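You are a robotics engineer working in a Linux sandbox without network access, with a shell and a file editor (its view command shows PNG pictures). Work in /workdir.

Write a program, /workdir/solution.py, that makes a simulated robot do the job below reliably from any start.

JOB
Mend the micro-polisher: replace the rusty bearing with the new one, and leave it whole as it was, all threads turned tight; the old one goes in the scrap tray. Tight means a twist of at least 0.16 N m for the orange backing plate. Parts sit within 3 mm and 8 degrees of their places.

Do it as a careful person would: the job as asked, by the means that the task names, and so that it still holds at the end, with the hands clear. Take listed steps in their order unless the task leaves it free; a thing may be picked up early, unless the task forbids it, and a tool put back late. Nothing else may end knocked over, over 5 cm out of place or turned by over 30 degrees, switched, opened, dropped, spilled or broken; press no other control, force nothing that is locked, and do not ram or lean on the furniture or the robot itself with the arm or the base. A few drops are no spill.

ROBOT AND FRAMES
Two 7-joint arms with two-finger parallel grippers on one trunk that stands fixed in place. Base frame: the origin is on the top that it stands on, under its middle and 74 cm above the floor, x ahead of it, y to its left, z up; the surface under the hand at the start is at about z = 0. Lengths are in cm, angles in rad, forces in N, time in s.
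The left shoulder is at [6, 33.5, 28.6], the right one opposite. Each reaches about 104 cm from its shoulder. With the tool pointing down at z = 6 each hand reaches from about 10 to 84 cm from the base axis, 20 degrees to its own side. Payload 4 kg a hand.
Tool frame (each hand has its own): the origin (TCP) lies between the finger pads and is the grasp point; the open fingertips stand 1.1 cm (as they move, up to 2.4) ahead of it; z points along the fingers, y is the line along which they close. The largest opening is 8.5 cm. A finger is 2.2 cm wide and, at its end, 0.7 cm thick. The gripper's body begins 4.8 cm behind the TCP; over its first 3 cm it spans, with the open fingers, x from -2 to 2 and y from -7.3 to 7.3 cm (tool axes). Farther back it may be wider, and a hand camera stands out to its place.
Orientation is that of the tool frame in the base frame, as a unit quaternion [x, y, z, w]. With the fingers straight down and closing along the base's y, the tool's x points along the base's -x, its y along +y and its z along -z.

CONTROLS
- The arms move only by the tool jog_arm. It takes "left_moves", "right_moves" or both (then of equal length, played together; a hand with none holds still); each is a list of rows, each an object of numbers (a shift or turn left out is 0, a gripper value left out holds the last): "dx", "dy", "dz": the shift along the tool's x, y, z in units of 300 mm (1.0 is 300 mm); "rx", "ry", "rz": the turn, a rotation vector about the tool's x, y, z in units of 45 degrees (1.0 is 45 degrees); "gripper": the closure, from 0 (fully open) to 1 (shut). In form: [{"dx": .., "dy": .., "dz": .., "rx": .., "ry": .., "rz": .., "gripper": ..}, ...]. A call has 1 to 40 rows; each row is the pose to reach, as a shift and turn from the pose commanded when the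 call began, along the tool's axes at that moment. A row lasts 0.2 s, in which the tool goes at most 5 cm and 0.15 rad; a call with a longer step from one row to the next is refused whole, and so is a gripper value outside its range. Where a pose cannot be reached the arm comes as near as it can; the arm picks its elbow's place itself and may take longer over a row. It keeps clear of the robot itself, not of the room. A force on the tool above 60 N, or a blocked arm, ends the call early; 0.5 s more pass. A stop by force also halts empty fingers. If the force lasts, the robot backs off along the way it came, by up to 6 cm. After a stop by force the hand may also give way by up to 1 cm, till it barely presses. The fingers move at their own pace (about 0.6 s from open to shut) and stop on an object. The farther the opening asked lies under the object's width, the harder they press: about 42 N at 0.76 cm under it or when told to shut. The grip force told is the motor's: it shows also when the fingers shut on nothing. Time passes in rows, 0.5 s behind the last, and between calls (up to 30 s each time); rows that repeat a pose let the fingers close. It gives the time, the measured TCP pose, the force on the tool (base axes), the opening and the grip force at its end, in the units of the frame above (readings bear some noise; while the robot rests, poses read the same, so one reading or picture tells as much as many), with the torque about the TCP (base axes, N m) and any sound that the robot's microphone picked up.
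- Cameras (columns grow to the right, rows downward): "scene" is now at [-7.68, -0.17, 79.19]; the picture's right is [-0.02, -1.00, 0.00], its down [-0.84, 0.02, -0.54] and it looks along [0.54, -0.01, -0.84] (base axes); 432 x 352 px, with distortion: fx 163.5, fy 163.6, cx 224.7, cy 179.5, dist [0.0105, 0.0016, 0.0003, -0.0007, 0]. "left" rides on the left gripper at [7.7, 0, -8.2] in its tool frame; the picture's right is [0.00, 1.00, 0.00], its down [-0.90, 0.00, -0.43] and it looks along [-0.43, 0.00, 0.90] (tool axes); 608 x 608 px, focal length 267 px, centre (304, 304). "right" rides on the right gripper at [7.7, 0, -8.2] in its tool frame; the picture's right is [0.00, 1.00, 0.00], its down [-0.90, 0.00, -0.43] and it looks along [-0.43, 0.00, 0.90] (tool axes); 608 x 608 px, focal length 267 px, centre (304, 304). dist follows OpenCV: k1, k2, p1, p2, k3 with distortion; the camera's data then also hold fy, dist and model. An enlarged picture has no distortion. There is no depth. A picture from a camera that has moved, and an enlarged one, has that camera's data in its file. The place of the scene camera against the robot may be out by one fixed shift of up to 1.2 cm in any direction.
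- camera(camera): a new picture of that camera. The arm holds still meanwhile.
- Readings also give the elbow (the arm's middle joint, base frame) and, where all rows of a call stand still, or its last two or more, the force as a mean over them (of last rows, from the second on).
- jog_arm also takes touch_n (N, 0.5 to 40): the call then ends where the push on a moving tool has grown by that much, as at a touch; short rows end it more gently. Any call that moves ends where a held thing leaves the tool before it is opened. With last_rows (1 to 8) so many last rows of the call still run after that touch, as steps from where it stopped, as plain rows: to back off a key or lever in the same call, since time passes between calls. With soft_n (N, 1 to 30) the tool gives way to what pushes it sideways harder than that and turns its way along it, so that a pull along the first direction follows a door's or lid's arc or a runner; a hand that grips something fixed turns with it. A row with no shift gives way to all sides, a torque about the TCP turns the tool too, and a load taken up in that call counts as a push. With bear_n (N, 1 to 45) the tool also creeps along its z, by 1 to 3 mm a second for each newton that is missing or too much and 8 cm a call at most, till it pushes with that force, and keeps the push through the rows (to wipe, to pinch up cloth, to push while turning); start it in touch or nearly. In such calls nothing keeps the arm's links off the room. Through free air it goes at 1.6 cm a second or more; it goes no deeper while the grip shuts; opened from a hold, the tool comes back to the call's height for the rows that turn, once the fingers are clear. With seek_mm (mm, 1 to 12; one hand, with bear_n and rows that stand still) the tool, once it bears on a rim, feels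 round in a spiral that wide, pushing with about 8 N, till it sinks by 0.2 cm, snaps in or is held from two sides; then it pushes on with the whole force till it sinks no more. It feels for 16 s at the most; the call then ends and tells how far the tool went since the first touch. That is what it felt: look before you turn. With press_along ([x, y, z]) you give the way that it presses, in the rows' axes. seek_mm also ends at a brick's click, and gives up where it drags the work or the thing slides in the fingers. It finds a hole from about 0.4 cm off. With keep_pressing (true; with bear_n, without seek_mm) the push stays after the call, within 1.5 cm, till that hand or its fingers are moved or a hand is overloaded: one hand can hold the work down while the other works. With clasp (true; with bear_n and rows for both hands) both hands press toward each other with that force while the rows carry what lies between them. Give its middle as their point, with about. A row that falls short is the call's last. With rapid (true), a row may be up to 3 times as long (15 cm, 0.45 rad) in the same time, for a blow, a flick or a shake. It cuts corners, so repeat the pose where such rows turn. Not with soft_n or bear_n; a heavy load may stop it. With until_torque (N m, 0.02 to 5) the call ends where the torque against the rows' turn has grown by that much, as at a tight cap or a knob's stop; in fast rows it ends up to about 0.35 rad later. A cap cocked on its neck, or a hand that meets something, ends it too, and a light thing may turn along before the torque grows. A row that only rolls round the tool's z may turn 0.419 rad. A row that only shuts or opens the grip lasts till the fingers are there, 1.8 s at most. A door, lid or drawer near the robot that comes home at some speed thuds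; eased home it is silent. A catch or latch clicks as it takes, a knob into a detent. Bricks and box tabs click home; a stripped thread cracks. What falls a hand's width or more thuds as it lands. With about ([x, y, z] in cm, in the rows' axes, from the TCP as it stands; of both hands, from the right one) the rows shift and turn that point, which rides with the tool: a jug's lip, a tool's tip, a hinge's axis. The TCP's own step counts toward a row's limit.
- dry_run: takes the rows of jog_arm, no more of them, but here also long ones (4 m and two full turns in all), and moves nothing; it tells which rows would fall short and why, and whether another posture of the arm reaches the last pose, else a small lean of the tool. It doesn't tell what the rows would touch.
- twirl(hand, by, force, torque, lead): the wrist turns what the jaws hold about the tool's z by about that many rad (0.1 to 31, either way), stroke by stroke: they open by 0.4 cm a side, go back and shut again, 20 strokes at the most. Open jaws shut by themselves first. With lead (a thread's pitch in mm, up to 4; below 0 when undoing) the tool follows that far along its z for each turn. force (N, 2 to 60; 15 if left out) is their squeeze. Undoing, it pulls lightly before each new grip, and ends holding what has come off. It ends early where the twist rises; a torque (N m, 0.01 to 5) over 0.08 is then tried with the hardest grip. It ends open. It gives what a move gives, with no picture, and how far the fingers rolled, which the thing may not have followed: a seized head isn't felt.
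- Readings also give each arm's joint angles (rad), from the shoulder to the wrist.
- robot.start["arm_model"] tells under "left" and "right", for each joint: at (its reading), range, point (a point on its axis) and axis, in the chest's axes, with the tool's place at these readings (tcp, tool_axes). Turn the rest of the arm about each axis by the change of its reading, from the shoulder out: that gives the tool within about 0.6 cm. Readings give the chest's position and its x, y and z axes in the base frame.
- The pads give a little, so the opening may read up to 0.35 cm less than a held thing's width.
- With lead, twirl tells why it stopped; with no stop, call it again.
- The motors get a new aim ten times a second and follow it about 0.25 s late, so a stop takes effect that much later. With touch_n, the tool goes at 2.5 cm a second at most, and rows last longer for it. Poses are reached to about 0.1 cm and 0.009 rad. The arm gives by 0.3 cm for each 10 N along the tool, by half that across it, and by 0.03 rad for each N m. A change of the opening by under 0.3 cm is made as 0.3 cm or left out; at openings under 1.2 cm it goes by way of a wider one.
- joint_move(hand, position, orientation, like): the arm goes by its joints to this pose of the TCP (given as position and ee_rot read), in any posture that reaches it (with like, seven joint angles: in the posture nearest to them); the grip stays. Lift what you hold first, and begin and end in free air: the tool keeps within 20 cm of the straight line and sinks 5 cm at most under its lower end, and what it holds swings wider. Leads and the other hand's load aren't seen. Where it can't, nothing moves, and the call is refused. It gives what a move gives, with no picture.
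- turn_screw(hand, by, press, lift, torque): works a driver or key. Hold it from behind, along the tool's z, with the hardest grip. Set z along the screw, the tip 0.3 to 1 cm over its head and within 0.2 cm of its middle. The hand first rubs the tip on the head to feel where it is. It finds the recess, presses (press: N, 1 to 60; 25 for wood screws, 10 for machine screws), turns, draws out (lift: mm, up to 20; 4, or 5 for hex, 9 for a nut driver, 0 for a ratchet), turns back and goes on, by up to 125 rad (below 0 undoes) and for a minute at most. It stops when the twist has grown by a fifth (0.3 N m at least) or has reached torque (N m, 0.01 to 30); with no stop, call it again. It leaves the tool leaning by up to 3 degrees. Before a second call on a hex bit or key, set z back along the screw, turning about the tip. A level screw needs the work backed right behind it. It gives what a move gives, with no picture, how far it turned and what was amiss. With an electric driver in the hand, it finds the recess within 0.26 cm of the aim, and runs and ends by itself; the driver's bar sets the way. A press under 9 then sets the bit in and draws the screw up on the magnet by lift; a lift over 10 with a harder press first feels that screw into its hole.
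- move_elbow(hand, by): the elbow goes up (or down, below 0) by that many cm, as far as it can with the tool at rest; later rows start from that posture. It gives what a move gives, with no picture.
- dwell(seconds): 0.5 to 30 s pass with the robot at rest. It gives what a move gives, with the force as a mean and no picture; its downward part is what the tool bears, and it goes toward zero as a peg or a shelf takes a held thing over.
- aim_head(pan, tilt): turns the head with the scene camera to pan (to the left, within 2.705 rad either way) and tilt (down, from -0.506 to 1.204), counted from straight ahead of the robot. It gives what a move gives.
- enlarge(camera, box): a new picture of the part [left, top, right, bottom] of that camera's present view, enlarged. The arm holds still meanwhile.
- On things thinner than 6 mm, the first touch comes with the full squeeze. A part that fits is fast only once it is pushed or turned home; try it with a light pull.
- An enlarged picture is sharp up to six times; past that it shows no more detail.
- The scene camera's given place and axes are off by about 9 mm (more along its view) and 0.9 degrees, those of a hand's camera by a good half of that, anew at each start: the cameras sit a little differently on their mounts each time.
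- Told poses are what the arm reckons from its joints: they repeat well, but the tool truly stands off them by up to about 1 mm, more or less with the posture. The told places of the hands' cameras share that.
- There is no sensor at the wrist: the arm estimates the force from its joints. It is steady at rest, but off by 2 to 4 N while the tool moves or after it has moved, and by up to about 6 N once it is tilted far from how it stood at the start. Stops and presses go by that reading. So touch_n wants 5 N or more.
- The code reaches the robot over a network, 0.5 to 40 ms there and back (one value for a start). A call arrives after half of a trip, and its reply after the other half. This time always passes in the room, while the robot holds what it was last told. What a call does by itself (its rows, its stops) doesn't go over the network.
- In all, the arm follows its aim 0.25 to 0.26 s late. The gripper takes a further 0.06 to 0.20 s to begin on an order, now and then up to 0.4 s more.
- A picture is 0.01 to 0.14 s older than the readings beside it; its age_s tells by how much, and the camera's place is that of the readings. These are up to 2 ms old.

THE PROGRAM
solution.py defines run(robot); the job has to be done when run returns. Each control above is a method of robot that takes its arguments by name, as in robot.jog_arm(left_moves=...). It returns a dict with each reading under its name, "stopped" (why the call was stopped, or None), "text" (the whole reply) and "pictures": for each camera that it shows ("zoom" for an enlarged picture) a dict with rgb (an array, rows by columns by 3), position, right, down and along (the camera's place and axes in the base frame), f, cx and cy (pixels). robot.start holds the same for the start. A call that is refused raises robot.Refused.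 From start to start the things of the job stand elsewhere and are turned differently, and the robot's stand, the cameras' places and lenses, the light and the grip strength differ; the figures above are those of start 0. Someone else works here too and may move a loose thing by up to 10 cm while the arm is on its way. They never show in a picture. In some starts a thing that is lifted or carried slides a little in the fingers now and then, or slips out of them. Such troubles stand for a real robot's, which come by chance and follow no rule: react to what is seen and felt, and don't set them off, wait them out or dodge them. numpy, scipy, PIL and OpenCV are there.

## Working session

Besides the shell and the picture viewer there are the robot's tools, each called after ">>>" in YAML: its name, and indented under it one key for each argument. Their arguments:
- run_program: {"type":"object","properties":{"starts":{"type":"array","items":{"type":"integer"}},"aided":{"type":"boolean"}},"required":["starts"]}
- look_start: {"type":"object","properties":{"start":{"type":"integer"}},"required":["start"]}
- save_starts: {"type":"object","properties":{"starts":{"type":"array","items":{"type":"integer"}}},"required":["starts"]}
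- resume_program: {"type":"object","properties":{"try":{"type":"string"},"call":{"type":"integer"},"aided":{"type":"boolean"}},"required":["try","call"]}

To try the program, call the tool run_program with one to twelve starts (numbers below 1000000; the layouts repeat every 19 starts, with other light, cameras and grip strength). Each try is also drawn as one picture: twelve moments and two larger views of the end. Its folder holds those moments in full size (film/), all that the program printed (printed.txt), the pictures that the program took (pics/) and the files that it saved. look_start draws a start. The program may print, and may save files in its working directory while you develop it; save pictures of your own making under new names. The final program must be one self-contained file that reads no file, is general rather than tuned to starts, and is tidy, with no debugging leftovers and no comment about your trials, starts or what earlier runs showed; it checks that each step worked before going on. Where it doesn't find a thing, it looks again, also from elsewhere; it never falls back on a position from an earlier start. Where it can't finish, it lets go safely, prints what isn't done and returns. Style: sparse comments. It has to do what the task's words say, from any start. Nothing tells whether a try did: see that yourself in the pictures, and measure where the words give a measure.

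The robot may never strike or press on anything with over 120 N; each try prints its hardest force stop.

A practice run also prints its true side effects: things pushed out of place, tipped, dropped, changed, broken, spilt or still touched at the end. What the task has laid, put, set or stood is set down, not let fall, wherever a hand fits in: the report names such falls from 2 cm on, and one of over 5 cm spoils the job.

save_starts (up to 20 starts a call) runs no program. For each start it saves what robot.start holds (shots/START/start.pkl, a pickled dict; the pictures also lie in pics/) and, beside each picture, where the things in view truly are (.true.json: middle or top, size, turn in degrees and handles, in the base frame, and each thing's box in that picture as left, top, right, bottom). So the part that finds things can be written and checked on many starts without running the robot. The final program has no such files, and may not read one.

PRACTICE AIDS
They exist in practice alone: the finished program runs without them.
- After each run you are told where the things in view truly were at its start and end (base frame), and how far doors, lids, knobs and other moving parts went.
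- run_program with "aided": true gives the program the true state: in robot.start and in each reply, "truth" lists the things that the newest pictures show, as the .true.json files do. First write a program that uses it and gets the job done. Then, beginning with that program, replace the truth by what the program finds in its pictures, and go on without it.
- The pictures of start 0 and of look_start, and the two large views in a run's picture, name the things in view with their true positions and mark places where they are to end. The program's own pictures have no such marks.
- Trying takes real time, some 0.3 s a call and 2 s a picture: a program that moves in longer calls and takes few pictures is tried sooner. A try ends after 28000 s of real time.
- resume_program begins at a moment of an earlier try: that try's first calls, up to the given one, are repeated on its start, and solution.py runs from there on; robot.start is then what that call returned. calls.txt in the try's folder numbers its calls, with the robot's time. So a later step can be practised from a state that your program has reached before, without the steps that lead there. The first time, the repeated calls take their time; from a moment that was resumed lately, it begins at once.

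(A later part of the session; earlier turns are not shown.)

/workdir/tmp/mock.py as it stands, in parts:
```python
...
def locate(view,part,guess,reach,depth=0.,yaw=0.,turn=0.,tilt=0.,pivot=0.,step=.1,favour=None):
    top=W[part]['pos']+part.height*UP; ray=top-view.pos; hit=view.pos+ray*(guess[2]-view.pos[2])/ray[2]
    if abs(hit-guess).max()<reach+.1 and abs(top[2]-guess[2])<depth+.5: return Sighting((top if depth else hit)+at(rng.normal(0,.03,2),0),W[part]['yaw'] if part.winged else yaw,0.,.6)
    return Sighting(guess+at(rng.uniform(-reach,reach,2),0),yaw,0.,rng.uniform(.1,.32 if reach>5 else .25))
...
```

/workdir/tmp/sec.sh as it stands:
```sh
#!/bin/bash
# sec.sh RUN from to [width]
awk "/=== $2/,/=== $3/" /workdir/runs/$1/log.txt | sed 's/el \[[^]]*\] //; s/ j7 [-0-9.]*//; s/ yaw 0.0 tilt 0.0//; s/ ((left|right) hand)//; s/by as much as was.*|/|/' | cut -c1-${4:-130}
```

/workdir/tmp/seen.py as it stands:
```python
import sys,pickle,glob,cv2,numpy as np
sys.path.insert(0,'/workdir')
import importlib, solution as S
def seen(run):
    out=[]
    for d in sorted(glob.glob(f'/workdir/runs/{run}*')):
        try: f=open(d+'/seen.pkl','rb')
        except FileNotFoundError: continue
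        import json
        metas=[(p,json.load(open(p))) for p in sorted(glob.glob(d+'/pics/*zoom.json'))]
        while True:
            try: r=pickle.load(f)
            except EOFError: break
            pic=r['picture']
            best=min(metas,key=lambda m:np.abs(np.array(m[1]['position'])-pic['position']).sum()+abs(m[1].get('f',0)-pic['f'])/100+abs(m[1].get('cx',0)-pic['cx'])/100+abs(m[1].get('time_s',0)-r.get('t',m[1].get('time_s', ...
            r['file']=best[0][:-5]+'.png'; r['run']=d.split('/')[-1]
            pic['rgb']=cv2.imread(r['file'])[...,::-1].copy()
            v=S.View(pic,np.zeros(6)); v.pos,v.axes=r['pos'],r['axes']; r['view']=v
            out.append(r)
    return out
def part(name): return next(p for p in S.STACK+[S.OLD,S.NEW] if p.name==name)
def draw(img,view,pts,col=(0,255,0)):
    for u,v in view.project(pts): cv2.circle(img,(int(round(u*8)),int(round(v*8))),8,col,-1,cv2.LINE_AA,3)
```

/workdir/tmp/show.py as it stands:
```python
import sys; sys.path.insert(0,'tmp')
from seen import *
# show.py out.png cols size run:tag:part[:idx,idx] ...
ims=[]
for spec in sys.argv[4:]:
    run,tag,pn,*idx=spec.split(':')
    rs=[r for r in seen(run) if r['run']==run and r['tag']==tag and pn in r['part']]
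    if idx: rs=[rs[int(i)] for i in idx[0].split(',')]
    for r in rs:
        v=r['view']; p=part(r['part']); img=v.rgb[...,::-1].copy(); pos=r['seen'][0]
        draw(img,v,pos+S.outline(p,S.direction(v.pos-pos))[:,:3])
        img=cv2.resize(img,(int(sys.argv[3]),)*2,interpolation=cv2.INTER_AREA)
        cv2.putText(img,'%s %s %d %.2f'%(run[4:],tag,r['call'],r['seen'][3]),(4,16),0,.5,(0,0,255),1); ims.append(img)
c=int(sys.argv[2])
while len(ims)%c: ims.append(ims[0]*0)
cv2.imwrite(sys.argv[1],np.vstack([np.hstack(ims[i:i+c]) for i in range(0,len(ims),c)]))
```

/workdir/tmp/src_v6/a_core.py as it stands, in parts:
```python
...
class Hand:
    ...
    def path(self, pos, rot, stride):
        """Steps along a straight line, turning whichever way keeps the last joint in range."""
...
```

>>> run_program:
  starts: [59,63,46,50]

```text
start 59: the program ran to its end; ended at 1010 s after 603 calls; force stops 0; side effects: none; picture: runs/029_start59/film.png
truly, at the start (base frame, cm): micro-polisher middle [44.6, 8.1, 5.8], turned -128.0 degrees; new bearing middle [18.4, 6.2, 1.1], turned -163.0 degrees; bearing cover middle [38.5, 0.4, 6.8], turned -128.0 degrees; blue dust seal middle [38.5, 0.4, 8.0], turned -128.0 degrees; brass counterweight middle [38.2, 0.0, 9.0], turned -128.0 degrees; orange backing plate middle [38.5, 0.4, 11.9], turned -128.0 degrees; yellow foam pad middle [38.5, 0.4, 14.2], turned -128.0 degrees; scrap tray top [12.2, -10.3, 0.4], turned 176.0 degrees; polisher leaflet middle [41.2, -28.2, 13.3], turned -180.0 degrees; scrap tray middle [12.2, -10.3, 1.2], turned 176.0 degrees
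truly, at the end (base frame, cm): micro-polisher middle [44.9, 7.9, 5.8], turned -128.0 degrees; bearing cover middle [38.8, 0.3, 6.8], turned 150.0 degrees; blue dust seal middle [38.8, 0.3, 8.0], turned -113.0 degrees; brass counterweight middle [38.5, -0.1, 9.0], turned -128.0 degrees; white spacer middle [38.8, 0.3, 10.0], turned 159.0 degrees; orange backing plate middle [38.8, 0.2, 11.9], turned -46.0 degrees; yellow foam pad middle [38.8, 0.2, 14.2], turned -118.0 degrees; rusty bearing middle [12.0, -10.5, 1.1], turned -120.0 degrees; scrap tray top [12.2, -10.3, 0.4], turned 176.0 degrees; garage door section middle [28.9, -57.6, 42.7], turned to -0.0 degrees (shut 0.0, open 95.0)
truly, parts that move: garage door section turns from 0 (shut) to 95 (open) degrees: -0 at the start, -0 to -0 on the way, -0 at the end

start 63: the program ran to its end; ended at 921 s after 561 calls; force stops 0; side effects: none; picture: runs/029_start63/film.png
truly, at the start (base frame, cm): micro-polisher middle [33.4, -2.2, 5.8], turned 10.0 degrees; new bearing middle [58.0, -5.0, 1.1], turned 13.0 degrees; bearing cover middle [43.1, -0.5, 6.8], turned 10.0 degrees; blue dust seal middle [43.1, -0.5, 8.0], turned 10.0 degrees; brass counterweight middle [43.6, -0.4, 9.0], turned 10.0 degrees; orange backing plate middle [43.1, -0.5, 11.9], turned 10.0 degrees; yellow foam pad middle [43.1, -0.5, 14.2], turned 10.0 degrees; scrap tray top [68.4, 8.4, 0.4], turned -3.0 degrees; polisher leaflet middle [48.4, 31.2, 13.3], turned 2.0 degrees; garage door section middle [51.1, 57.6, 42.7], turned to -0.0 degrees (shut 0.0, open 95.0); teal parts tray middle [58.0, -5.0, 0.6], turned 13.0 degrees
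truly, at the end (base frame, cm): micro-polisher middle [33.6, -2.0, 5.8], turned 11.0 degrees; new bearing middle [43.2, -0.2, 6.3], turned -3.0 degrees; bearing cover middle [43.2, -0.3, 6.8], turned 58.0 degrees; blue dust seal middle [43.2, -0.2, 8.0], turned 5.0 degrees; brass counterweight middle [43.7, 0.0, 9.0], turned 11.0 degrees; orange backing plate middle [43.2, -0.2, 11.9], turned 98.0 degrees; yellow foam pad middle [43.2, -0.2, 14.2], turned 5.0 degrees; rusty bearing middle [68.6, 8.8, 1.1], turned 12.0 degrees; scrap tray top [68.4, 8.4, 0.4], turned -3.0 degrees; garage door section middle [51.1, 57.6, 42.7], turned to -0.0 degrees (shut 0.0, open 95.0)
truly, parts that move: garage door section turns from 0 (shut) to 95 (open) degrees: -0 at the start, -0 to -0 on the way, -0 at the end

start 46: the program ran to its end; ended at 1013 s after 606 calls; force stops 0; side effects: none; picture: runs/029_start46/film.png
truly, at the start (base frame, cm): micro-polisher middle [38.2, 1.1, 5.8], turned 36.0 degrees; new bearing middle [63.1, -7.3, 1.1], turned 23.0 degrees; bearing cover middle [46.1, 6.8, 6.8], turned 36.0 degrees; blue dust seal middle [46.1, 6.8, 8.0], turned 36.0 degrees; brass counterweight middle [46.5, 7.1, 9.0], turned 36.0 degrees; white spacer middle [46.1, 6.8, 10.0], turned 36.0 degrees; orange backing plate middle [46.1, 6.8, 11.9], turned 36.0 degrees; yellow foam pad middle [46.1, 6.8, 14.2], turned 36.0 degrees; scrap tray top [63.1, 9.3, 0.4], turned -25.0 degrees; polisher leaflet middle [48.4, 29.7, 13.3], turned -3.0 degrees; garage door section middle [51.1, 57.6, 42.7], turned to -0.0 degrees (shut 0.0, open 95.0); scrap tray middle [63.1, 9.3, 1.2], turned -25.0 degrees
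truly, at the end (base frame, cm): micro-polisher middle [38.5, 1.4, 5.8], turned 36.0 degrees; new bearing middle [46.4, 7.2, 6.3], turned -5.0 degrees; bearing cover middle [46.5, 7.2, 6.8], turned 30.0 degrees; blue dust seal middle [46.4, 7.2, 8.0], turned 43.0 degrees; brass counterweight middle [46.8, 7.4, 9.0], turned 36.0 degrees; white spacer middle [46.5, 7.2, 10.0], turned 70.0 degrees; orange backing plate middle [46.4, 7.2, 11.9], turned 28.0 degrees; yellow foam pad middle [46.4, 7.2, 14.2], turned 42.0 degrees; rusty bearing middle [63.2, 9.6, 1.1], turned 29.0 degrees; scrap tray top [63.1, 9.3, 0.4], turned -25.0 degrees; garage door section middle [51.1, 57.6, 42.7], turned to -0.0 degrees (shut 0.0, open 95.0)
truly, parts that move: garage door section turns from 0 (shut) to 95 (open) degrees: -0 at the start, -0 to -0 on the way, -0 at the end

start 50: the program ran to its end; ended at 978 s after 579 calls; force stops 0; side effects: none; picture: runs/029_start50/film.png
truly, at the start (base frame, cm): micro-polisher middle [37.2, 0.1, 5.8], turned 18.0 degrees; new bearing middle [60.2, -4.5, 1.1], turned -1.0 degrees; bearing cover middle [46.5, 3.2, 6.8], turned 18.0 degrees; blue dust seal middle [46.5, 3.2, 8.0], turned 18.0 degrees; brass counterweight middle [46.9, 3.4, 9.0], turned 18.0 degrees; orange backing plate middle [46.5, 3.2, 11.9], turned 18.0 degrees; yellow foam pad middle [46.5, 3.2, 14.2], turned 18.0 degrees; scrap tray top [68.9, 9.4, 0.4], turned 5.0 degrees; polisher leaflet middle [41.7, 28.4, 13.3], turned -1.0 degrees; teal parts tray middle [60.2, -4.5, 0.6], turned -1.0 degrees; scrap tray middle [68.9, 9.4, 1.2], turned 5.0 degrees
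truly, at the end (base frame, cm): micro-polisher middle [37.4, 0.7, 5.8], turned 19.0 degrees; new bearing middle [46.7, 3.8, 6.3], turned 4.0 degrees; bearing cover middle [46.7, 3.8, 6.8], turned -68.0 degrees; blue dust seal middle [46.7, 3.8, 8.0], turned 24.0 degrees; brass counterweight middle [47.1, 4.0, 9.0], turned 19.0 degrees; orange backing plate middle [46.7, 3.8, 11.9], turned 127.0 degrees; yellow foam pad middle [46.7, 3.8, 14.2], turned 21.0 degrees; rusty bearing middle [69.4, 9.7, 1.1], turned 16.0 degrees; scrap tray top [68.9, 9.4, 0.4], turned 5.0 degrees; garage door section middle [51.1, 57.6, 42.7], turned to -0.0 degrees (shut 0.0, open 95.0); garage door section middle [51.0, 58.3, 88.5], turned to 0.0 degrees (shut 0.0, open 95.0)
truly, parts that move: garage door section turns from 0 (shut) to 95 (open) degrees: -0 at the start, -0 to -0 on the way, 0 at the end; garage door section turns from 0 (shut) to 95 (open) degrees: -0 at the start, -0 to -0 on the way, -0 at the end; garage door section turns from 0 (shut) to 95 (open) degrees: 0 at the start, 0 to 0 on the way, 0 at the end
```

```bash
cd /workdir; for s in 59 63 46 50; do echo "== $s"; grep "^#" runs/029_start$s/log.txt | grep "calibrated\|take \|sought\|search\|askew\|TEXT\|fetch\|refused\|pressed\|rests\|touches" | grep -v "===" | sed 's/ yaw 0.0 tilt 0.0//; s/^# //' | cut -c1-75 | tr '\n' ';'; echo; grep "T-\?0\.[6-9]\|T-\?1\." runs/029_start$s/log.txt | sed 's/el \[[^]]*\] //' | cut -c1-110 | tail -4;  done
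```

```text
== 59
calibrated left [-0.   -0.32 -0.67] [0.06 0.19 0.1 ] [38.46  0.43] [-0.24  ;calibrated right [-0.42 -0.36  0.5 ] [-0.09 -0.2  -0.17] [38.55  0.38] [ 0.;take new bearing [18.1   6.35];rests at 10.397;pressed to 5.357;touches 7.810;pressed 6.970;take bearing cover [30. 10.];rests at 6.157;pressed to 6.047;take dust seal [ 61. -10.];rests at 10.853;pressed to 7.353;askew 385 dust seal [38.4   0.42  9.77] yaw -128.2 tilt -1.3 sc 0.17 ;touches 8.760;pressed 8.370;take counterweight [55.32 -2.59];rests at 8.330;pressed to 8.320;take spacer [ 37. -10.];rests at 9.456;pressed to 9.446;take backing plate [29. -7.];rests at 11.118;take foam pad [46. -8.];rests at 13.407;pressed to 13.157;touches 15.296;pressed 15.156;take rusty bearing [60.  5.];
 535 r 908 n1 -> [38.8   0.28 14.05] h0.95 j7 0.02 F[1.2 1.1 0.3] T0.87 op 5.12/43  | z7.32 F42
== 63
calibrated right [-0.34 -0.04  0.49] [-0.2  -0.1   0.16] [43.13 -0.46] [ 0.;calibrated left [ 0.15  0.23 -1.21] [-0.15 -0.1  -0.06] [43.07 -0.52] [ 0.0;take new bearing [58.   -4.65];rests at 10.407;pressed to 5.347;touches 7.430;pressed 6.940;take bearing cover [44. 17.];rests at 9.547;pressed to 5.937;take dust seal [54. 16.];rests at 11.203;pressed to 7.173;touches 8.300;pressed 8.270;take counterweight [54.61  7.66];rests at 10.770;pressed to 8.360;take spacer [37. 13.];rests at 9.496;pressed to 9.486;take backing plate [46. 10.];rests at 10.998;take foam pad [ 43. -12.];rests at 13.347;pressed to 13.097;touches 15.326;pressed 15.116;
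 515 l 855 n1 -> [43.18 -0.15 14.12] h-0.61 j7 0.21 F[-1.3  0.6  1.3] T0.72 op 5.11/43  | z7.46 F40
== 46
calibrated right [-0.51 -0.47 -0.47] [ 0.01  0.27 -0.73] [46.19  6.81] [ 0.;calibrated left [ 0.17  0.42 -0.11] [-0.08  0.2  -0.12] [46.23  6.8 ] [-0.2;take new bearing [63.25 -7.35];take new bearing [50. -3.];rests at 10.357;pressed to 5.187;touches 11.530;pressed 7.020;take bearing cover [25. 14.];rests at 6.057;pressed to 6.017;take dust seal [56.  1.];rests at 11.383;sought {'bear_n': 24} [ 0.07 -0.01  9.47];pressed to 7.363;touches 8.400;pressed 8.380;take counterweight [43.68 14.59];rests at 8.380;pressed to 8.380;take spacer [51. 15.];rests at 10.206;pressed to 9.416;take backing plate [35. 13.];rests at 11.078;take foam pad [ 46. -11.];rests at 13.337;pressed to 13.277;touches 15.346;pressed 15.176;
 560 l 944 n1 -> [46.42  7.17 14.1 ] h-0.41 j7 0.23 F[ 0.2 -1.6 -0.5] T1.08 op 5.08/36  | z7.37 F41
== 50
calibrated right [-0.11  0.17  0.04] [0.22 0.27 0.22] [46.5   3.23] [-0.1  ;calibrated left [-0.2  -0.07 -0.75] [ 0.13 -0.48  0.06] [46.51  3.25] [ 0.5;take new bearing [60.35 -4.4 ];rests at 10.317;pressed to 5.157;touches 11.300;pressed 7.750;pressed 6.930;take bearing cover [65. 21.];rests at 6.127;pressed to 6.107;take dust seal [58.  6.];rests at 11.373;sought {'bear_n': 24} [ 0.08 -0.05 10.28];pressed to 7.313;touches 8.360;pressed 8.330;take counterweight [36.65 11.61];rests at 8.420;pressed to 8.410;take spacer [46. 13.];rests at 9.476;pressed to 9.466;take backing plate [54. 12.];rests at 11.088;take foam pad [46. -9.];rests at 13.277;pressed to 13.147;touches 15.256;pressed 15.126;
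 533 l 910 n1 -> [46.62  3.86 14.14] h-0.47 j7 0.28 F[2.1 0.4 1.1] T0.70 op 5.08/35  | z7.43 F40
```

View /workdir/runs/029_start50/film.png

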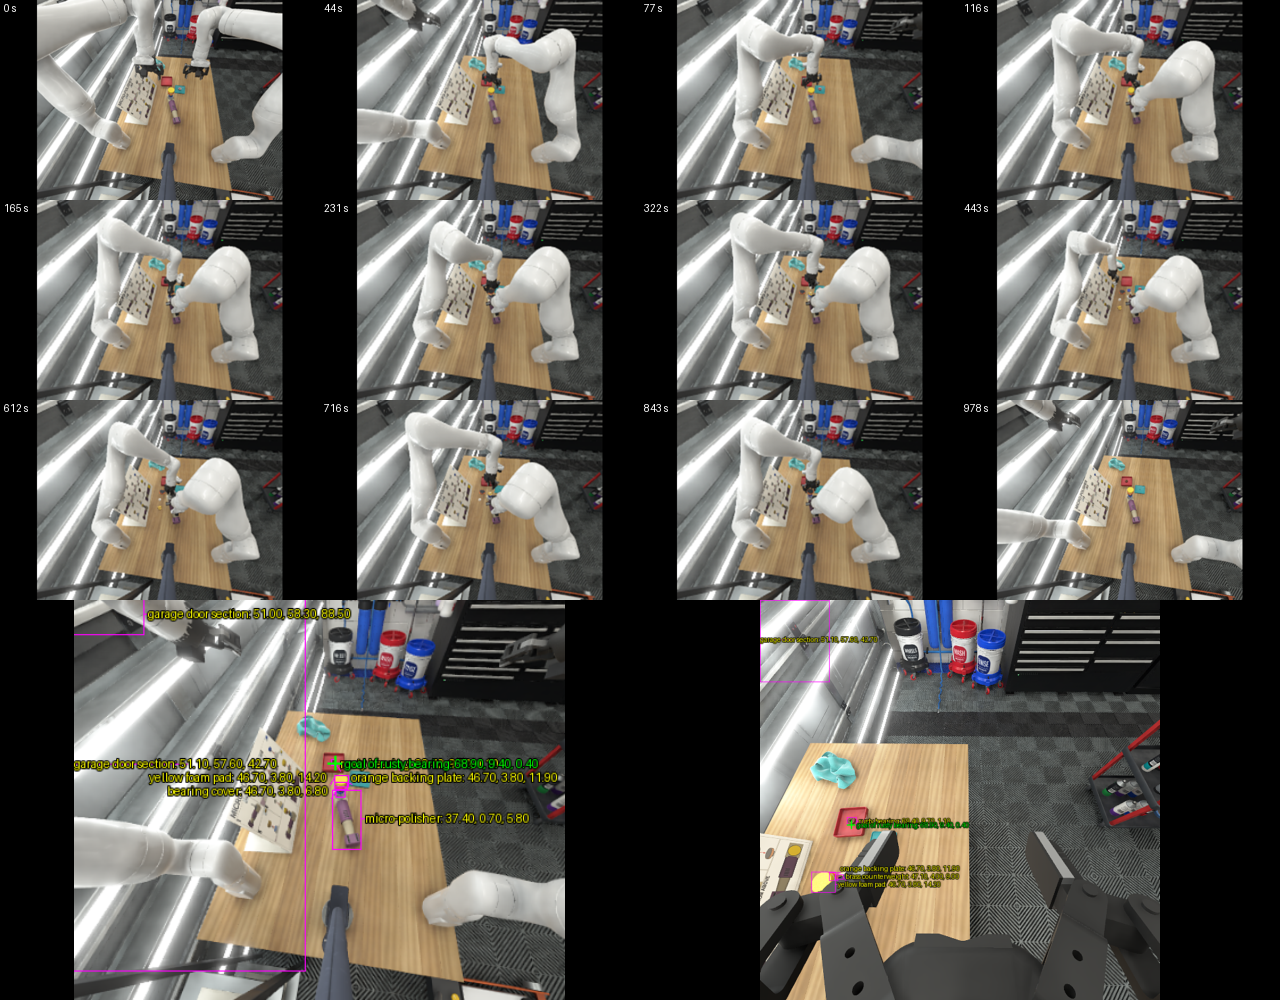

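```bash
cd /workdir && tmp/sec.sh 029_start50 "fit the new" "fit the bearing cover" 130 | tail -28; tmp/sec.sh 029_start59 "fit the dust" "fit the counter" 130 | tail -28; python tmp/show.py tmp/a.png 4 330 029_start59:inspect:seal 029_start50:inspect:new 029_start46:inspect:new
```

```text
# offset [-0.02  0.02 -0.05] true None
 316 l 542 n2 -> [46.63  3.63 15.73] h-0.73 F[ 1.2 -0.4  0.3] T-0.04 op 2.88/36  | z7.44 F40
 317 l 546 n20 touch=5 -> [46.7   3.65 13.3 ] h-0.73 F[1.  1.9 1.2] T-0.04 op 2.88/35 row 16 (left hand): TOUCH | z7.57 F4
# rests at 10.317
 318 l 549 n15 bear_=44 -> [46.87  3.4   8.14] h-0.74 F[-9.4  6.9 42.4] T-0.03 op 2.71/29  | z7.47 F-1
# pressed to 5.157
 319 l 551 grip 4.5 -> [46.82  3.48  8.17] h-0.74 F[ 1.5  0.1 -0.4] T-0.04 op 4.49/0  | z7.46 F1
 320 l 552 n2 -> [46.62  3.79 12.75] h-0.74 F[ 0.5 -1.  -0.4] T-0.20 op 4.49/0  | z7.46 F1
 321 l 553 n1 -> [46.6   3.58 15.1 ] h-0.74 F[ 0.6  0.  -0.4] T-0.12 op 4.49/0  | z7.46 F1
 322 l 554 n1 -> [46.62  3.56 15.06] h-0.74 F[ 0.7 -0.1 -0.4] T-0.12 op 4.49/0  | z7.46 F2
# mark spindle [46.58  3.67 11.6 ] sc 0.59
# inspect 323 new bearing [46.58  3.68 11.17] yaw 18.3 tilt 0.0 sc 0.67 
 324 l 556 n1 -> [46.64  3.61 14.79] h-0.74 F[0.4 0.  0.1] T-0.10 op 4.49/0  | z7.46 F2
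 325 l 558 grip 1.5 -> [46.63  3.6  14.79] h-0.74 F[0.4 0.1 0.2] T-0.08 op 1.47/0  | z7.46 F2
 326 l 560 n20 touch=5 -> [46.57  3.64 13.76] h-0.74 F[ 0.8 -0.1  1.6] T-0.12 op 1.52/0 row 8 (left hand): TOUCH | z7.46 F-0
# touches 11.300
 327 l 563 n12 bear_=44 -> [46.56  3.64 10.21] h-0.74 F[-8.9  7.1 30.3] T-0.01 op 1.52/1  | z7.47 F-1
# pressed 7.750
 328 l 566 n12 bear_=44 -> [46.59  3.65  9.39] h-0.74 F[-11.9  10.   42.3] T0.01 op 1.56/2  | z7.48 F-1
# pressed 6.930
 329 l 567 n5 -> [46.58  3.65  9.4 ] h-0.74 F[-5.2  4.6 16.9] T0.01 op 1.47/0  | z7.47 F-1
 330 l 569 grip 4.5 -> [46.57  3.64  9.4 ] h-0.74 F[ 1.  -0.3  0.4] T-0.02 op 4.53/0  | z7.47 F-1
 331 l 570 n2 -> [46.66  3.61 14.4 ] h-0.74 F[ 0.3 -0.2  0.8] T-0.01 op 4.53/0  | z7.46 F-1
 332 l 571 n1 -> [46.53  3.61 15.08] h-0.74 F[ 1.2 -0.1  0. ] T-0.18 op 4.53/0  | z7.46 F-1
 333 l 571 n1 -> [46.54  3.62 15.05] h-0.74 F[ 1.3 -0.1  0. ] T-0.17 op 4.53/0  | z7.46 F-1
# mark spindle [46.59  3.66 11.6 ] sc 0.62
# inspect 334 new bearing [46.6   3.68  6.9 ] yaw 18.3 tilt 0.0 sc 0.56 
# === fit the bearing cover
 379 r 638 n20 touch=5 -> [38.78  0.33 13.34] h-0.67 F[ 1.4  1.4 -0.8] T0.31 op 3.28/43 row 13 (right hand): TOUCH | z7.46 F-1
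# rests at 10.853
 380 r 642 n15 bear_=42 -> [38.78  0.34  9.84] h-0.67 F[-9.1 -9.3 41.5] T-0.12 op 3.28/43  | z7.46 F-2
# pressed to 7.353
 381 r 644 grip 5.0 -> [38.72  0.27  9.86] h-0.67 F[0.3 0.6 0.9] T0.01 op 5.08/0  | z7.46 F-1
 382 r 645 n2 -> [38.75  0.23 12.98] h-0.67 F[ 0.   1.1 -0.5] T0.18 op 5.08/0  | z7.46 F-1
 383 r 645 n1 -> [38.71  0.24 15.07] h-0.67 F[-0.3  0.9  0.6] T-0.05 op 5.08/0  | z7.46 F-1
 384 r 646 n1 -> [38.72  0.24 15.07] h-0.67 F[-0.1  1.3  0.9] T-0.02 op 5.08/0  | z7.46 F-1
# mark spindle [38.73  0.18 11.6 ] sc 0.55
# inspect 385 dust seal [38.76  0.22  8.72] yaw -128.2 tilt 0.0 sc 0.32 
# askew 385 dust seal [38.4   0.42  9.77] yaw -128.2 tilt -1.3 sc 0.17 
 386 r 649 n1 -> [38.78  0.17 17.69] h-0.67 F[-0.9  1.4  0.1] T0.01 op 5.08/0  | z7.46 F-1
 387 r 650 n1 -> [38.78  0.15 17.62] h-0.67 F[-1.   1.4 -0.1] T0.12 op 5.08/0  | z7.46 F-1
# mark spindle [38.73  0.2  11.6 ] sc 0.67
# inspect 388 dust seal [38.72  0.19  8.77] yaw -128.2 tilt 0.0 sc 0.37 
 389 r 653 n2 -> [38.77  0.2  12.4 ] h-0.67 F[-0.2  0.7  0.2] T0.04 op 5.08/0  | z7.46 F-1
 390 r 655 grip 1.5 -> [38.64  0.19 12.39] h-0.67 F[ 0.1  0.5 -0.1] T0.16 op 1.47/0  | z7.46 F-1
 391 r 657 n9 touch=5 -> [38.68  0.22 11.22] h-0.67 F[-1.1 -0.5  1.7] T0.20 op 1.45/0 row 9 (right hand): TOUCH | z7.46 F-2
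# touches 8.760
 392 r 660 n12 bear_=42 -> [38.72  0.25 10.83] h-0.67 F[-9.2 -8.5 42.3] T0.05 op 1.45/10  | z7.46 F-2
# pressed 8.370
 393 r 662 n5 -> [38.7   0.25 10.84] h-0.67 F[-0.7  0.   0.9] T0.09 op 1.60/1 row 4 (right hand): the held thing left the t | z7.4
 394 r 663 grip 5.0 -> [38.7   0.25 10.84] h-0.67 F[-0.3  0.1  0.4] T0.09 op 5.00/0  | z7.46 F-1
 395 r 664 n2 -> [38.66  0.16 15.09] h-0.67 F[ 0.4  0.2 -1.4] T-0.03 op 5.00/0  | z7.46 F-1
 396 r 664 n1 -> [38.66  0.18 15.05] h-0.67 F[ 0.4  0.1 -1.4] T-0.03 op 5.00/0  | z7.46 F-1
# mark spindle [38.75  0.18 11.6 ] sc 0.53
# inspect 397 dust seal [38.79  0.23  8.42] yaw -128.2 tilt 0.0 sc 0.52 
# === fit the counterweight
```

View /workdir/tmp/a.png

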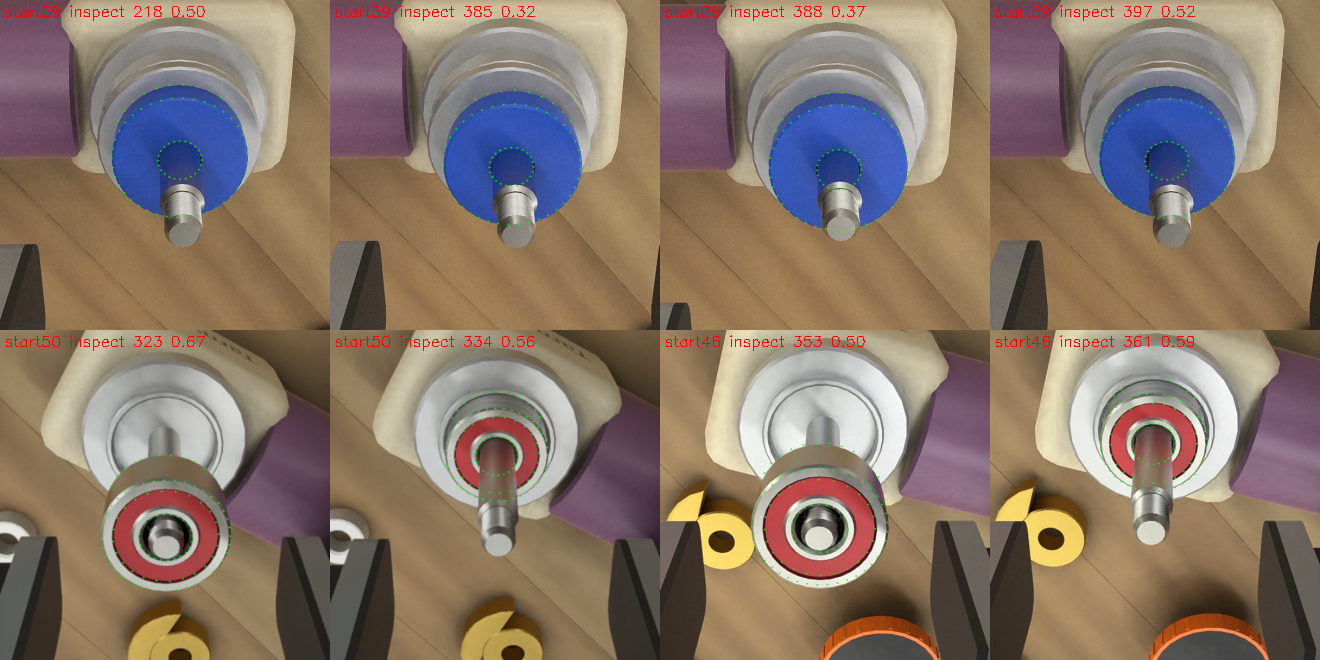

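```bash
cd /workdir && cat > tmp/t_insp.py <<'EOF'
import sys,time; sys.path.insert(0,'tmp')
from seen import *
import collections,re
R=collections.defaultdict(list)
for run in sys.argv[1:]:
  for r in seen(run):
    if r['tag']!='inspect' or 'pad' in r['part']: continue
    v=r['view']; p=part(r['part']); pos,yaw,_,sc=r['seen']
    if sc>0.47: continue
    t=time.time(); s=S.locate(v,p,pos,0.1,depth=0.2,yaw=yaw,turn=0.05,step=0.05)
    print(r['run'],r['call'],p.name,'%.2f -> %.2f'%(sc,s.score),pos.round(2),s.pos.round(2),'%.2fs'%(time.time()-t))
EOF
python tmp/t_insp.py 027 028 029
```

```text
027_start40 170 counterweight 0.38 -> 0.41 [38.68  0.3   9.46] [38.48  0.43  9.15] 0.21s
027_start40 219 bearing cover 0.39 -> 0.39 [38.69  0.22  7.52] [38.75  0.2   7.64] 0.14s
027_start40 268 rusty bearing 0.26 -> 0.23 [38.7   0.17  6.  ] [38.87 -0.04  6.53] 0.13s
027_start40 271 rusty bearing 0.29 -> 0.25 [38.75  0.23  6.09] [38.97 -0.04  6.84] 0.10s
027_start40 276 rusty bearing 0.26 -> 0.22 [38.71  0.18  6.  ] [38.95 -0.05  6.63] 0.10s
027_start40 279 rusty bearing 0.29 -> 0.24 [38.76  0.24  6.08] [38.9  -0.01  6.61] 0.11s
027_start44 173 counterweight 0.46 -> 0.50 [43.07 -0.36  9.56] [43.05 -0.43  9.38] 0.15s
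027_start44 267 rusty bearing 0.27 -> 0.25 [43.1  -0.27  6.11] [43.23  0.05  6.85] 0.11s
027_start44 270 rusty bearing 0.27 -> 0.28 [42.89 -0.21 11.57] [42.79 -0.48 11.03] 0.10s
027_start44 275 rusty bearing 0.27 -> 0.25 [43.13 -0.28 11.59] [43.08 -0.41 11.59] 0.10s
027_start44 278 rusty bearing 0.28 -> 0.25 [43.16 -0.3   6.18] [43.33 -0.18  6.44] 0.11s
027_start47 167 counterweight 0.45 -> 0.45 [33.39 -6.89  9.44] [33.42 -6.86  9.49] 0.17s
027_start47 218 bearing cover 0.43 -> 0.45 [33.38 -6.93  7.5 ] [33.31 -7.08  7.21] 0.11s
027_start47 293 new bearing 0.46 -> 0.46 [33.39 -7.09  8.92] [33.31 -7.19  8.67] 0.12s
027_start47 328 bearing cover 0.44 -> 0.46 [33.42 -7.08  7.34] [33.34 -7.12  7.23] 0.11s
027_start47 354 dust seal 0.35 -> 0.38 [33.33 -7.1   8.64] [33.32 -7.11  8.75] 0.10s
027_start47 390 counterweight 0.44 -> 0.50 [33.37 -7.13  9.61] [33.28 -7.29  9.25] 0.14s
027_start51 173 counterweight 0.46 -> 0.53 [33.    6.48  9.42] [33.06  6.57  9.34] 0.14s
027_start51 222 bearing cover 0.46 -> 0.49 [33.05  6.56  7.5 ] [33.12  6.62  7.33] 0.09s
027_start51 274 rusty bearing 0.28 -> 0.29 [33.08  6.63  6.25] [33.    6.46  6.55] 0.10s
027_start51 277 rusty bearing 0.34 -> 0.35 [33.08  6.73 12.19] [33.15  6.82 12.03] 0.09s
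027_start51 366 bearing cover 0.46 -> 0.47 [33.09  6.73  7.46] [33.16  6.79  7.32] 0.09s
028_start40 172 counterweight 0.39 -> 0.43 [38.65  0.3   9.49] [38.44  0.45  9.14] 0.14s
028_start40 222 bearing cover 0.39 -> 0.39 [38.68  0.2   7.5 ] [38.68  0.2   7.5 ] 0.12s
028_start40 334 bearing cover 0.40 -> 0.40 [38.7   0.17  7.37] [38.75  0.12  7.51] 0.12s
028_start40 403 counterweight 0.38 -> 0.40 [38.72  0.22  9.57] [38.53  0.36  9.25] 0.19s
028_start40 428 spacer 0.22 -> 0.22 [36.96  2.88 11.63] [37.31  2.53 12.16] 0.12s
028_start40 431 spacer 0.28 -> 0.28 [35.52  4.7  11.19] [35.19  5.02 10.54] 0.12s
028_start40 439 spacer 0.24 -> 0.24 [35.5   5.05 11.65] [35.75  4.83 12.13] 0.10s
028_start40 442 spacer 0.26 -> 0.26 [35.01  5.73 11.19] [34.7   6.01 10.5 ] 0.09s
028_start42 173 counterweight 0.46 -> 0.50 [ 40.03 -16.67   9.57] [ 39.91 -16.73   9.32] 0.13s
028_start42 424 spacer 0.17 -> 0.13 [ 42.75 -18.61  11.6 ] [ 42.49 -19.    10.86] 0.11s
028_start42 427 spacer 0.18 -> 0.19 [ 39.98 -17.09   9.75] [ 39.98 -17.1    9.79] 0.12s
028_start45 175 counterweight 0.44 -> 0.53 [ 37.2  -10.92   9.4 ] [ 37.1  -11.06   9.22] 0.16s
028_start45 405 counterweight 0.46 -> 0.50 [ 37.26 -11.18   9.46] [ 37.13 -11.34   9.18] 0.14s
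029_start59 193 counterweight 0.41 -> 0.44 [38.74  0.27  9.42] [38.62  0.34  9.31] 0.20s
029_start59 244 bearing cover 0.39 -> 0.39 [38.73  0.24  7.5 ] [38.73  0.24  7.5 ] 0.13s
029_start59 360 bearing cover 0.42 -> 0.43 [38.81  0.28  7.48] [38.89  0.25  7.64] 0.12s
029_start59 385 dust seal 0.32 -> 0.48 [38.76  0.22  8.72] [38.75  0.19  8.77] 0.13s
029_start59 388 dust seal 0.37 -> 0.52 [38.72  0.19  8.77] [38.74  0.22  8.77] 0.12s
029_start59 425 counterweight 0.40 -> 0.47 [38.81  0.23  9.35] [38.72  0.28  9.29] 0.20s
029_start63 355 bearing cover 0.44 -> 0.46 [43.15 -0.35  7.44] [43.07 -0.32  7.3 ] 0.13s
```

```bash
cd /workdir && for f in runs/02[6-9]*; do echo $f $(awk '/=== fit the backing/,/=== fit the foam/' $f/log.txt | grep -A8 "torque\|twist" | grep -v " l.*op 2\.\| r.*op 2\.\|^#" | grep -o " T-\?[0-9.]*" | head -9 | tr -d '\n'); done
```

```text
runs/026_start24 T0.04 T0.45 T1.07
runs/026_start29 T-0.10 T0.29 T0.64 T0.04 T-0.08
runs/026_start33 T-0.01 T0.28 T0.58 T1.14
runs/026_start37 T0.12 T0.61 T0.11 T0.00
runs/027_start40
runs/027_start44
runs/027_start47 T-0.11 T0.36 T0.79
runs/027_start51 T-0.26 T0.04 T0.41
runs/028_start40
runs/028_start42 T-0.32 T0.18 T0.33
runs/028_start44
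runs/028_start45 T-0.29 T0.22 T0.29 T0.26
runs/029_start46 T0.04 T0.49 T1.08
runs/029_start50 T-0.08 T0.25 T0.70 T-0.06 T-0.04
runs/029_start59 T-0.17 T0.09 T0.37 T0.39
runs/029_start63 T-0.03 T0.27 T0.72 T-0.05 T-0.13
```

```bash
cd /workdir && for f in runs/028_start42 runs/028_start45 runs/027_start51 runs/029_start59 runs/029_start46; do echo $f; awk '/=== fit the backing/,/=== fit the foam/' $f/log.txt | grep -v "^#" | tail -12 | head -10 | sed 's/el \[[^]]*\] //; s/ j7 [-0-9.]*//' | cut -c1-125; done
```

```text
runs/028_start42
 531 l 905 n5 -> [ 33.33 -12.45   7.38] h2.60 F[-2.4  7.2 37.7] T-0.06 op 2.53/17 
 532 l 906 n5 -> [ 33.33 -12.45   7.38] h2.60 F[-2.6  6.7 41.2] T-0.05 op 2.53/16 
 533 l 908 n5 -> [ 33.33 -12.44   7.38] h2.60 F[-0.6  4.7 40.6] T-0.05 op 2.53/16 
 534 r 908 n1 -> [ 40.05 -17.    14.2 ] h0.70 F[-2.1 -0.4 -1.1] T0.18 op 5.09/44  | z7.38 F40
 535 r 909 n1 -> [ 40.05 -17.    14.2 ] h0.69 F[-1.6 -0.3 -0.8] T0.33 op 5.09/44  | z7.38 F41
 536 r 910 n1 -> [ 40.06 -17.01  14.2 ] h0.66 F[-1.5 -0.4 -0.4] T0.33 op 5.09/44  | z7.38 F41
 537 r 911 n1 -> [ 40.06 -17.01  14.2 ] h0.65 F[-1.4 -0.2 -0.5] T0.35 op 5.09/43  | z7.38 F41
 538 r 912 n1 -> [ 40.06 -17.01  14.2 ] h0.63 F[-1.  -0.4 -0.9] T0.41 op 5.09/44  | z7.38 F41
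 539 r 912 n1 -> [ 40.07 -17.01  14.2 ] h0.63 F[-0.4 -1.2 -0.8] T0.94 op 5.09/44  | z7.38 F41
 540 r 913 grip 6.7 -> [ 40.07 -17.    14.23] h0.60 F[-1.6 -0.1 -0.6] T-0.03 op 6.75/0  | z7.38 F41
runs/028_start45
 510 l 857 n5 -> [30.43 -6.44  7.4 ] h2.65 F[-5.1  6.5 38.2] T-0.18 op 2.52/7 
 511 l 859 n5 -> [30.42 -6.44  7.4 ] h2.65 F[-2.   5.4 40. ] T-0.21 op 2.52/7 
 512 l 860 n5 -> [30.42 -6.43  7.39] h2.65 F[-2.3  4.8 41.9] T-0.21 op 2.52/8 
 513 r 862 n1 -> [ 37.36 -11.23  14.17] h0.75 F[-0.5  0.4  1. ] T0.22 op 5.16/39  | z7.42 F42
 514 r 863 n1 -> [ 37.37 -11.24  14.17] h0.72 F[0.4 0.1 0.9] T0.29 op 5.16/39  | z7.31 F38
 515 r 864 n1 -> [ 37.37 -11.24  14.17] h0.71 F[1.  0.5 0.1] T0.26 op 5.16/39  | z7.31 F38
 516 r 864 n1 -> [ 37.37 -11.24  14.17] h0.69 F[0.1 0.1 0.4] T0.24 op 5.16/38  | z7.31 F38
 517 r 865 n1 -> [ 37.37 -11.25  14.17] h0.68 F[ 0.8 -0.9 -0.1] T0.76 op 5.16/39  | z7.31 F38
 518 r 866 grip 6.7 -> [ 37.36 -11.24  14.19] h0.66 F[-0.3  0.5  0.8] T0.05 op 6.72/0  | z7.31 F38
 519 r 867 n1 -> [ 37.19 -11.14  16.67] h0.66 F[0.2 0.8 0.4] T0.05 op 6.72/0  | z7.31 F39
runs/027_start51
 545 r 922 n3 -> [40.21  1.56  7.56] h-0.66 F[-0.8 -0.2  1.2] T-0.22 op 2.44/0 
 546 r 924 n5 -> [40.24  1.6   7.53] h-0.66 F[-3.4 -3.3 19.9] T-0.23 op 2.56/4 
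 547 r 925 n5 -> [40.26  1.63  7.52] h-0.66 F[-4.  -4.  32.7] T-0.20 op 2.60/6 
 548 r 927 n5 -> [40.18  1.54  7.47] h-0.66 F[-5.  -5.4 38.3] T-0.15 op 2.64/6 
 549 r 928 n5 -> [40.18  1.49  7.52] h-0.66 F[-5.4 -3.4 40.2] T-0.11 op 2.28/6 
 550 r 930 n5 -> [40.18  1.49  7.52] h-0.66 F[-3.9 -3.9 41.4] T-0.11 op 2.28/6 
 551 l 930 n1 -> [33.27  6.83 14.15] h-0.62 F[0.5 0.1 0.1] T0.04 op 5.08/31  | z7.52 F41
 552 l 931 n1 -> [33.27  6.82 14.15] h-0.63 F[1.  0.1 0.4] T0.41 op 5.08/32  | z7.52 F42
 553 l 932 n1 -> [33.28  6.81 14.16] h-0.64 F[2.9 0.5 0.9] T0.63 op 5.08/31  | z7.52 F42
 554 l 933 grip 6.7 -> [33.18  6.81 14.18] h-0.67 F[-0.4 -0.1 -1. ] T0.18 op 6.76/0  | z7.52 F41
runs/029_start59
 527 l 901 n5 -> [44.18  7.37  7.3 ] h0.86 F[-6.2  5.4 41.1] T-0.09 op 2.75/17 
 528 l 902 n5 -> [44.15  7.4   7.31] h0.86 F[-5.3  2.9 42.1] T0.08 op 2.73/20 
 529 l 904 n5 -> [44.14  7.41  7.31] h0.86 F[-4.1  3.  41.4] T0.10 op 2.73/19 
 530 r 904 n1 -> [38.79  0.28 14.05] h1.03 F[1.1 0.7 0.4] T0.37 op 5.12/43  | z7.31 F42
 531 r 905 n1 -> [38.8   0.28 14.05] h1.01 F[1.2 1.  0.4] T0.39 op 5.12/42  | z7.31 F42
 532 r 906 n1 -> [38.8   0.28 14.05] h0.99 F[1.2 1.5 0.4] T0.41 op 5.12/43  | z7.31 F42
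 533 r 907 n1 -> [38.8   0.28 14.05] h0.97 F[1.1 1.4 0.2] T0.49 op 5.12/43  | z7.32 F42
 534 r 907 n1 -> [38.8   0.28 14.05] h0.95 F[0.7 1.5 0.3] T0.35 op 5.12/42  | z7.32 F42
 535 r 908 n1 -> [38.8   0.28 14.05] h0.95 F[1.2 1.1 0.3] T0.87 op 5.12/43  | z7.32 F42
 536 r 909 grip 6.7 -> [38.79  0.28 14.08] h0.92 F[-0.3  1.5  0.6] T0.14 op 6.76/0  | z7.32 F42
runs/029_start46
 553 r 934 n3 -> [39.76  1.97  7.5 ] h-2.56 F[-1.7  1.1 -1. ] T-0.24 op 2.45/0 row 1 (right hand): the held thing left the t
 554 r 936 n5 -> [39.77  2.04  7.38] h-2.57 F[-5.3 -5.7 19.5] T-0.03 op 2.52/17 
 555 r 938 n5 -> [39.76  2.03  7.38] h-2.57 F[-7.6 -7.9 33.2] T0.00 op 2.52/18 
 556 r 939 n5 -> [39.74  2.02  7.37] h-2.57 F[-5.8 -6.9 38.1] T0.01 op 2.52/18 
 557 r 941 n5 -> [39.74  2.01  7.37] h-2.57 F[-4.7 -5.7 39.3] T-0.01 op 2.52/18 
 558 r 942 n5 -> [39.73  2.    7.37] h-2.57 F[-3.2 -3.8 40.8] T-0.05 op 2.52/18 
 559 l 943 n1 -> [46.41  7.17 14.1 ] h-0.41 F[ 0.7 -1.  -0.6] T0.49 op 5.08/36  | z7.37 F41
 560 l 944 n1 -> [46.42  7.17 14.1 ] h-0.41 F[ 0.2 -1.6 -0.5] T1.08 op 5.08/36  | z7.37 F41
 561 l 945 grip 6.7 -> [46.41  7.17 14.13] h-0.45 F[-0.5 -0.6 -0.8] T-0.08 op 6.73/0  | z7.37 F41
 562 l 946 n1 -> [46.42  7.12 16.77] h-0.45 F[ 0.6  0.5 -0.3] T0.12 op 6.73/0  | z7.37 F40
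```

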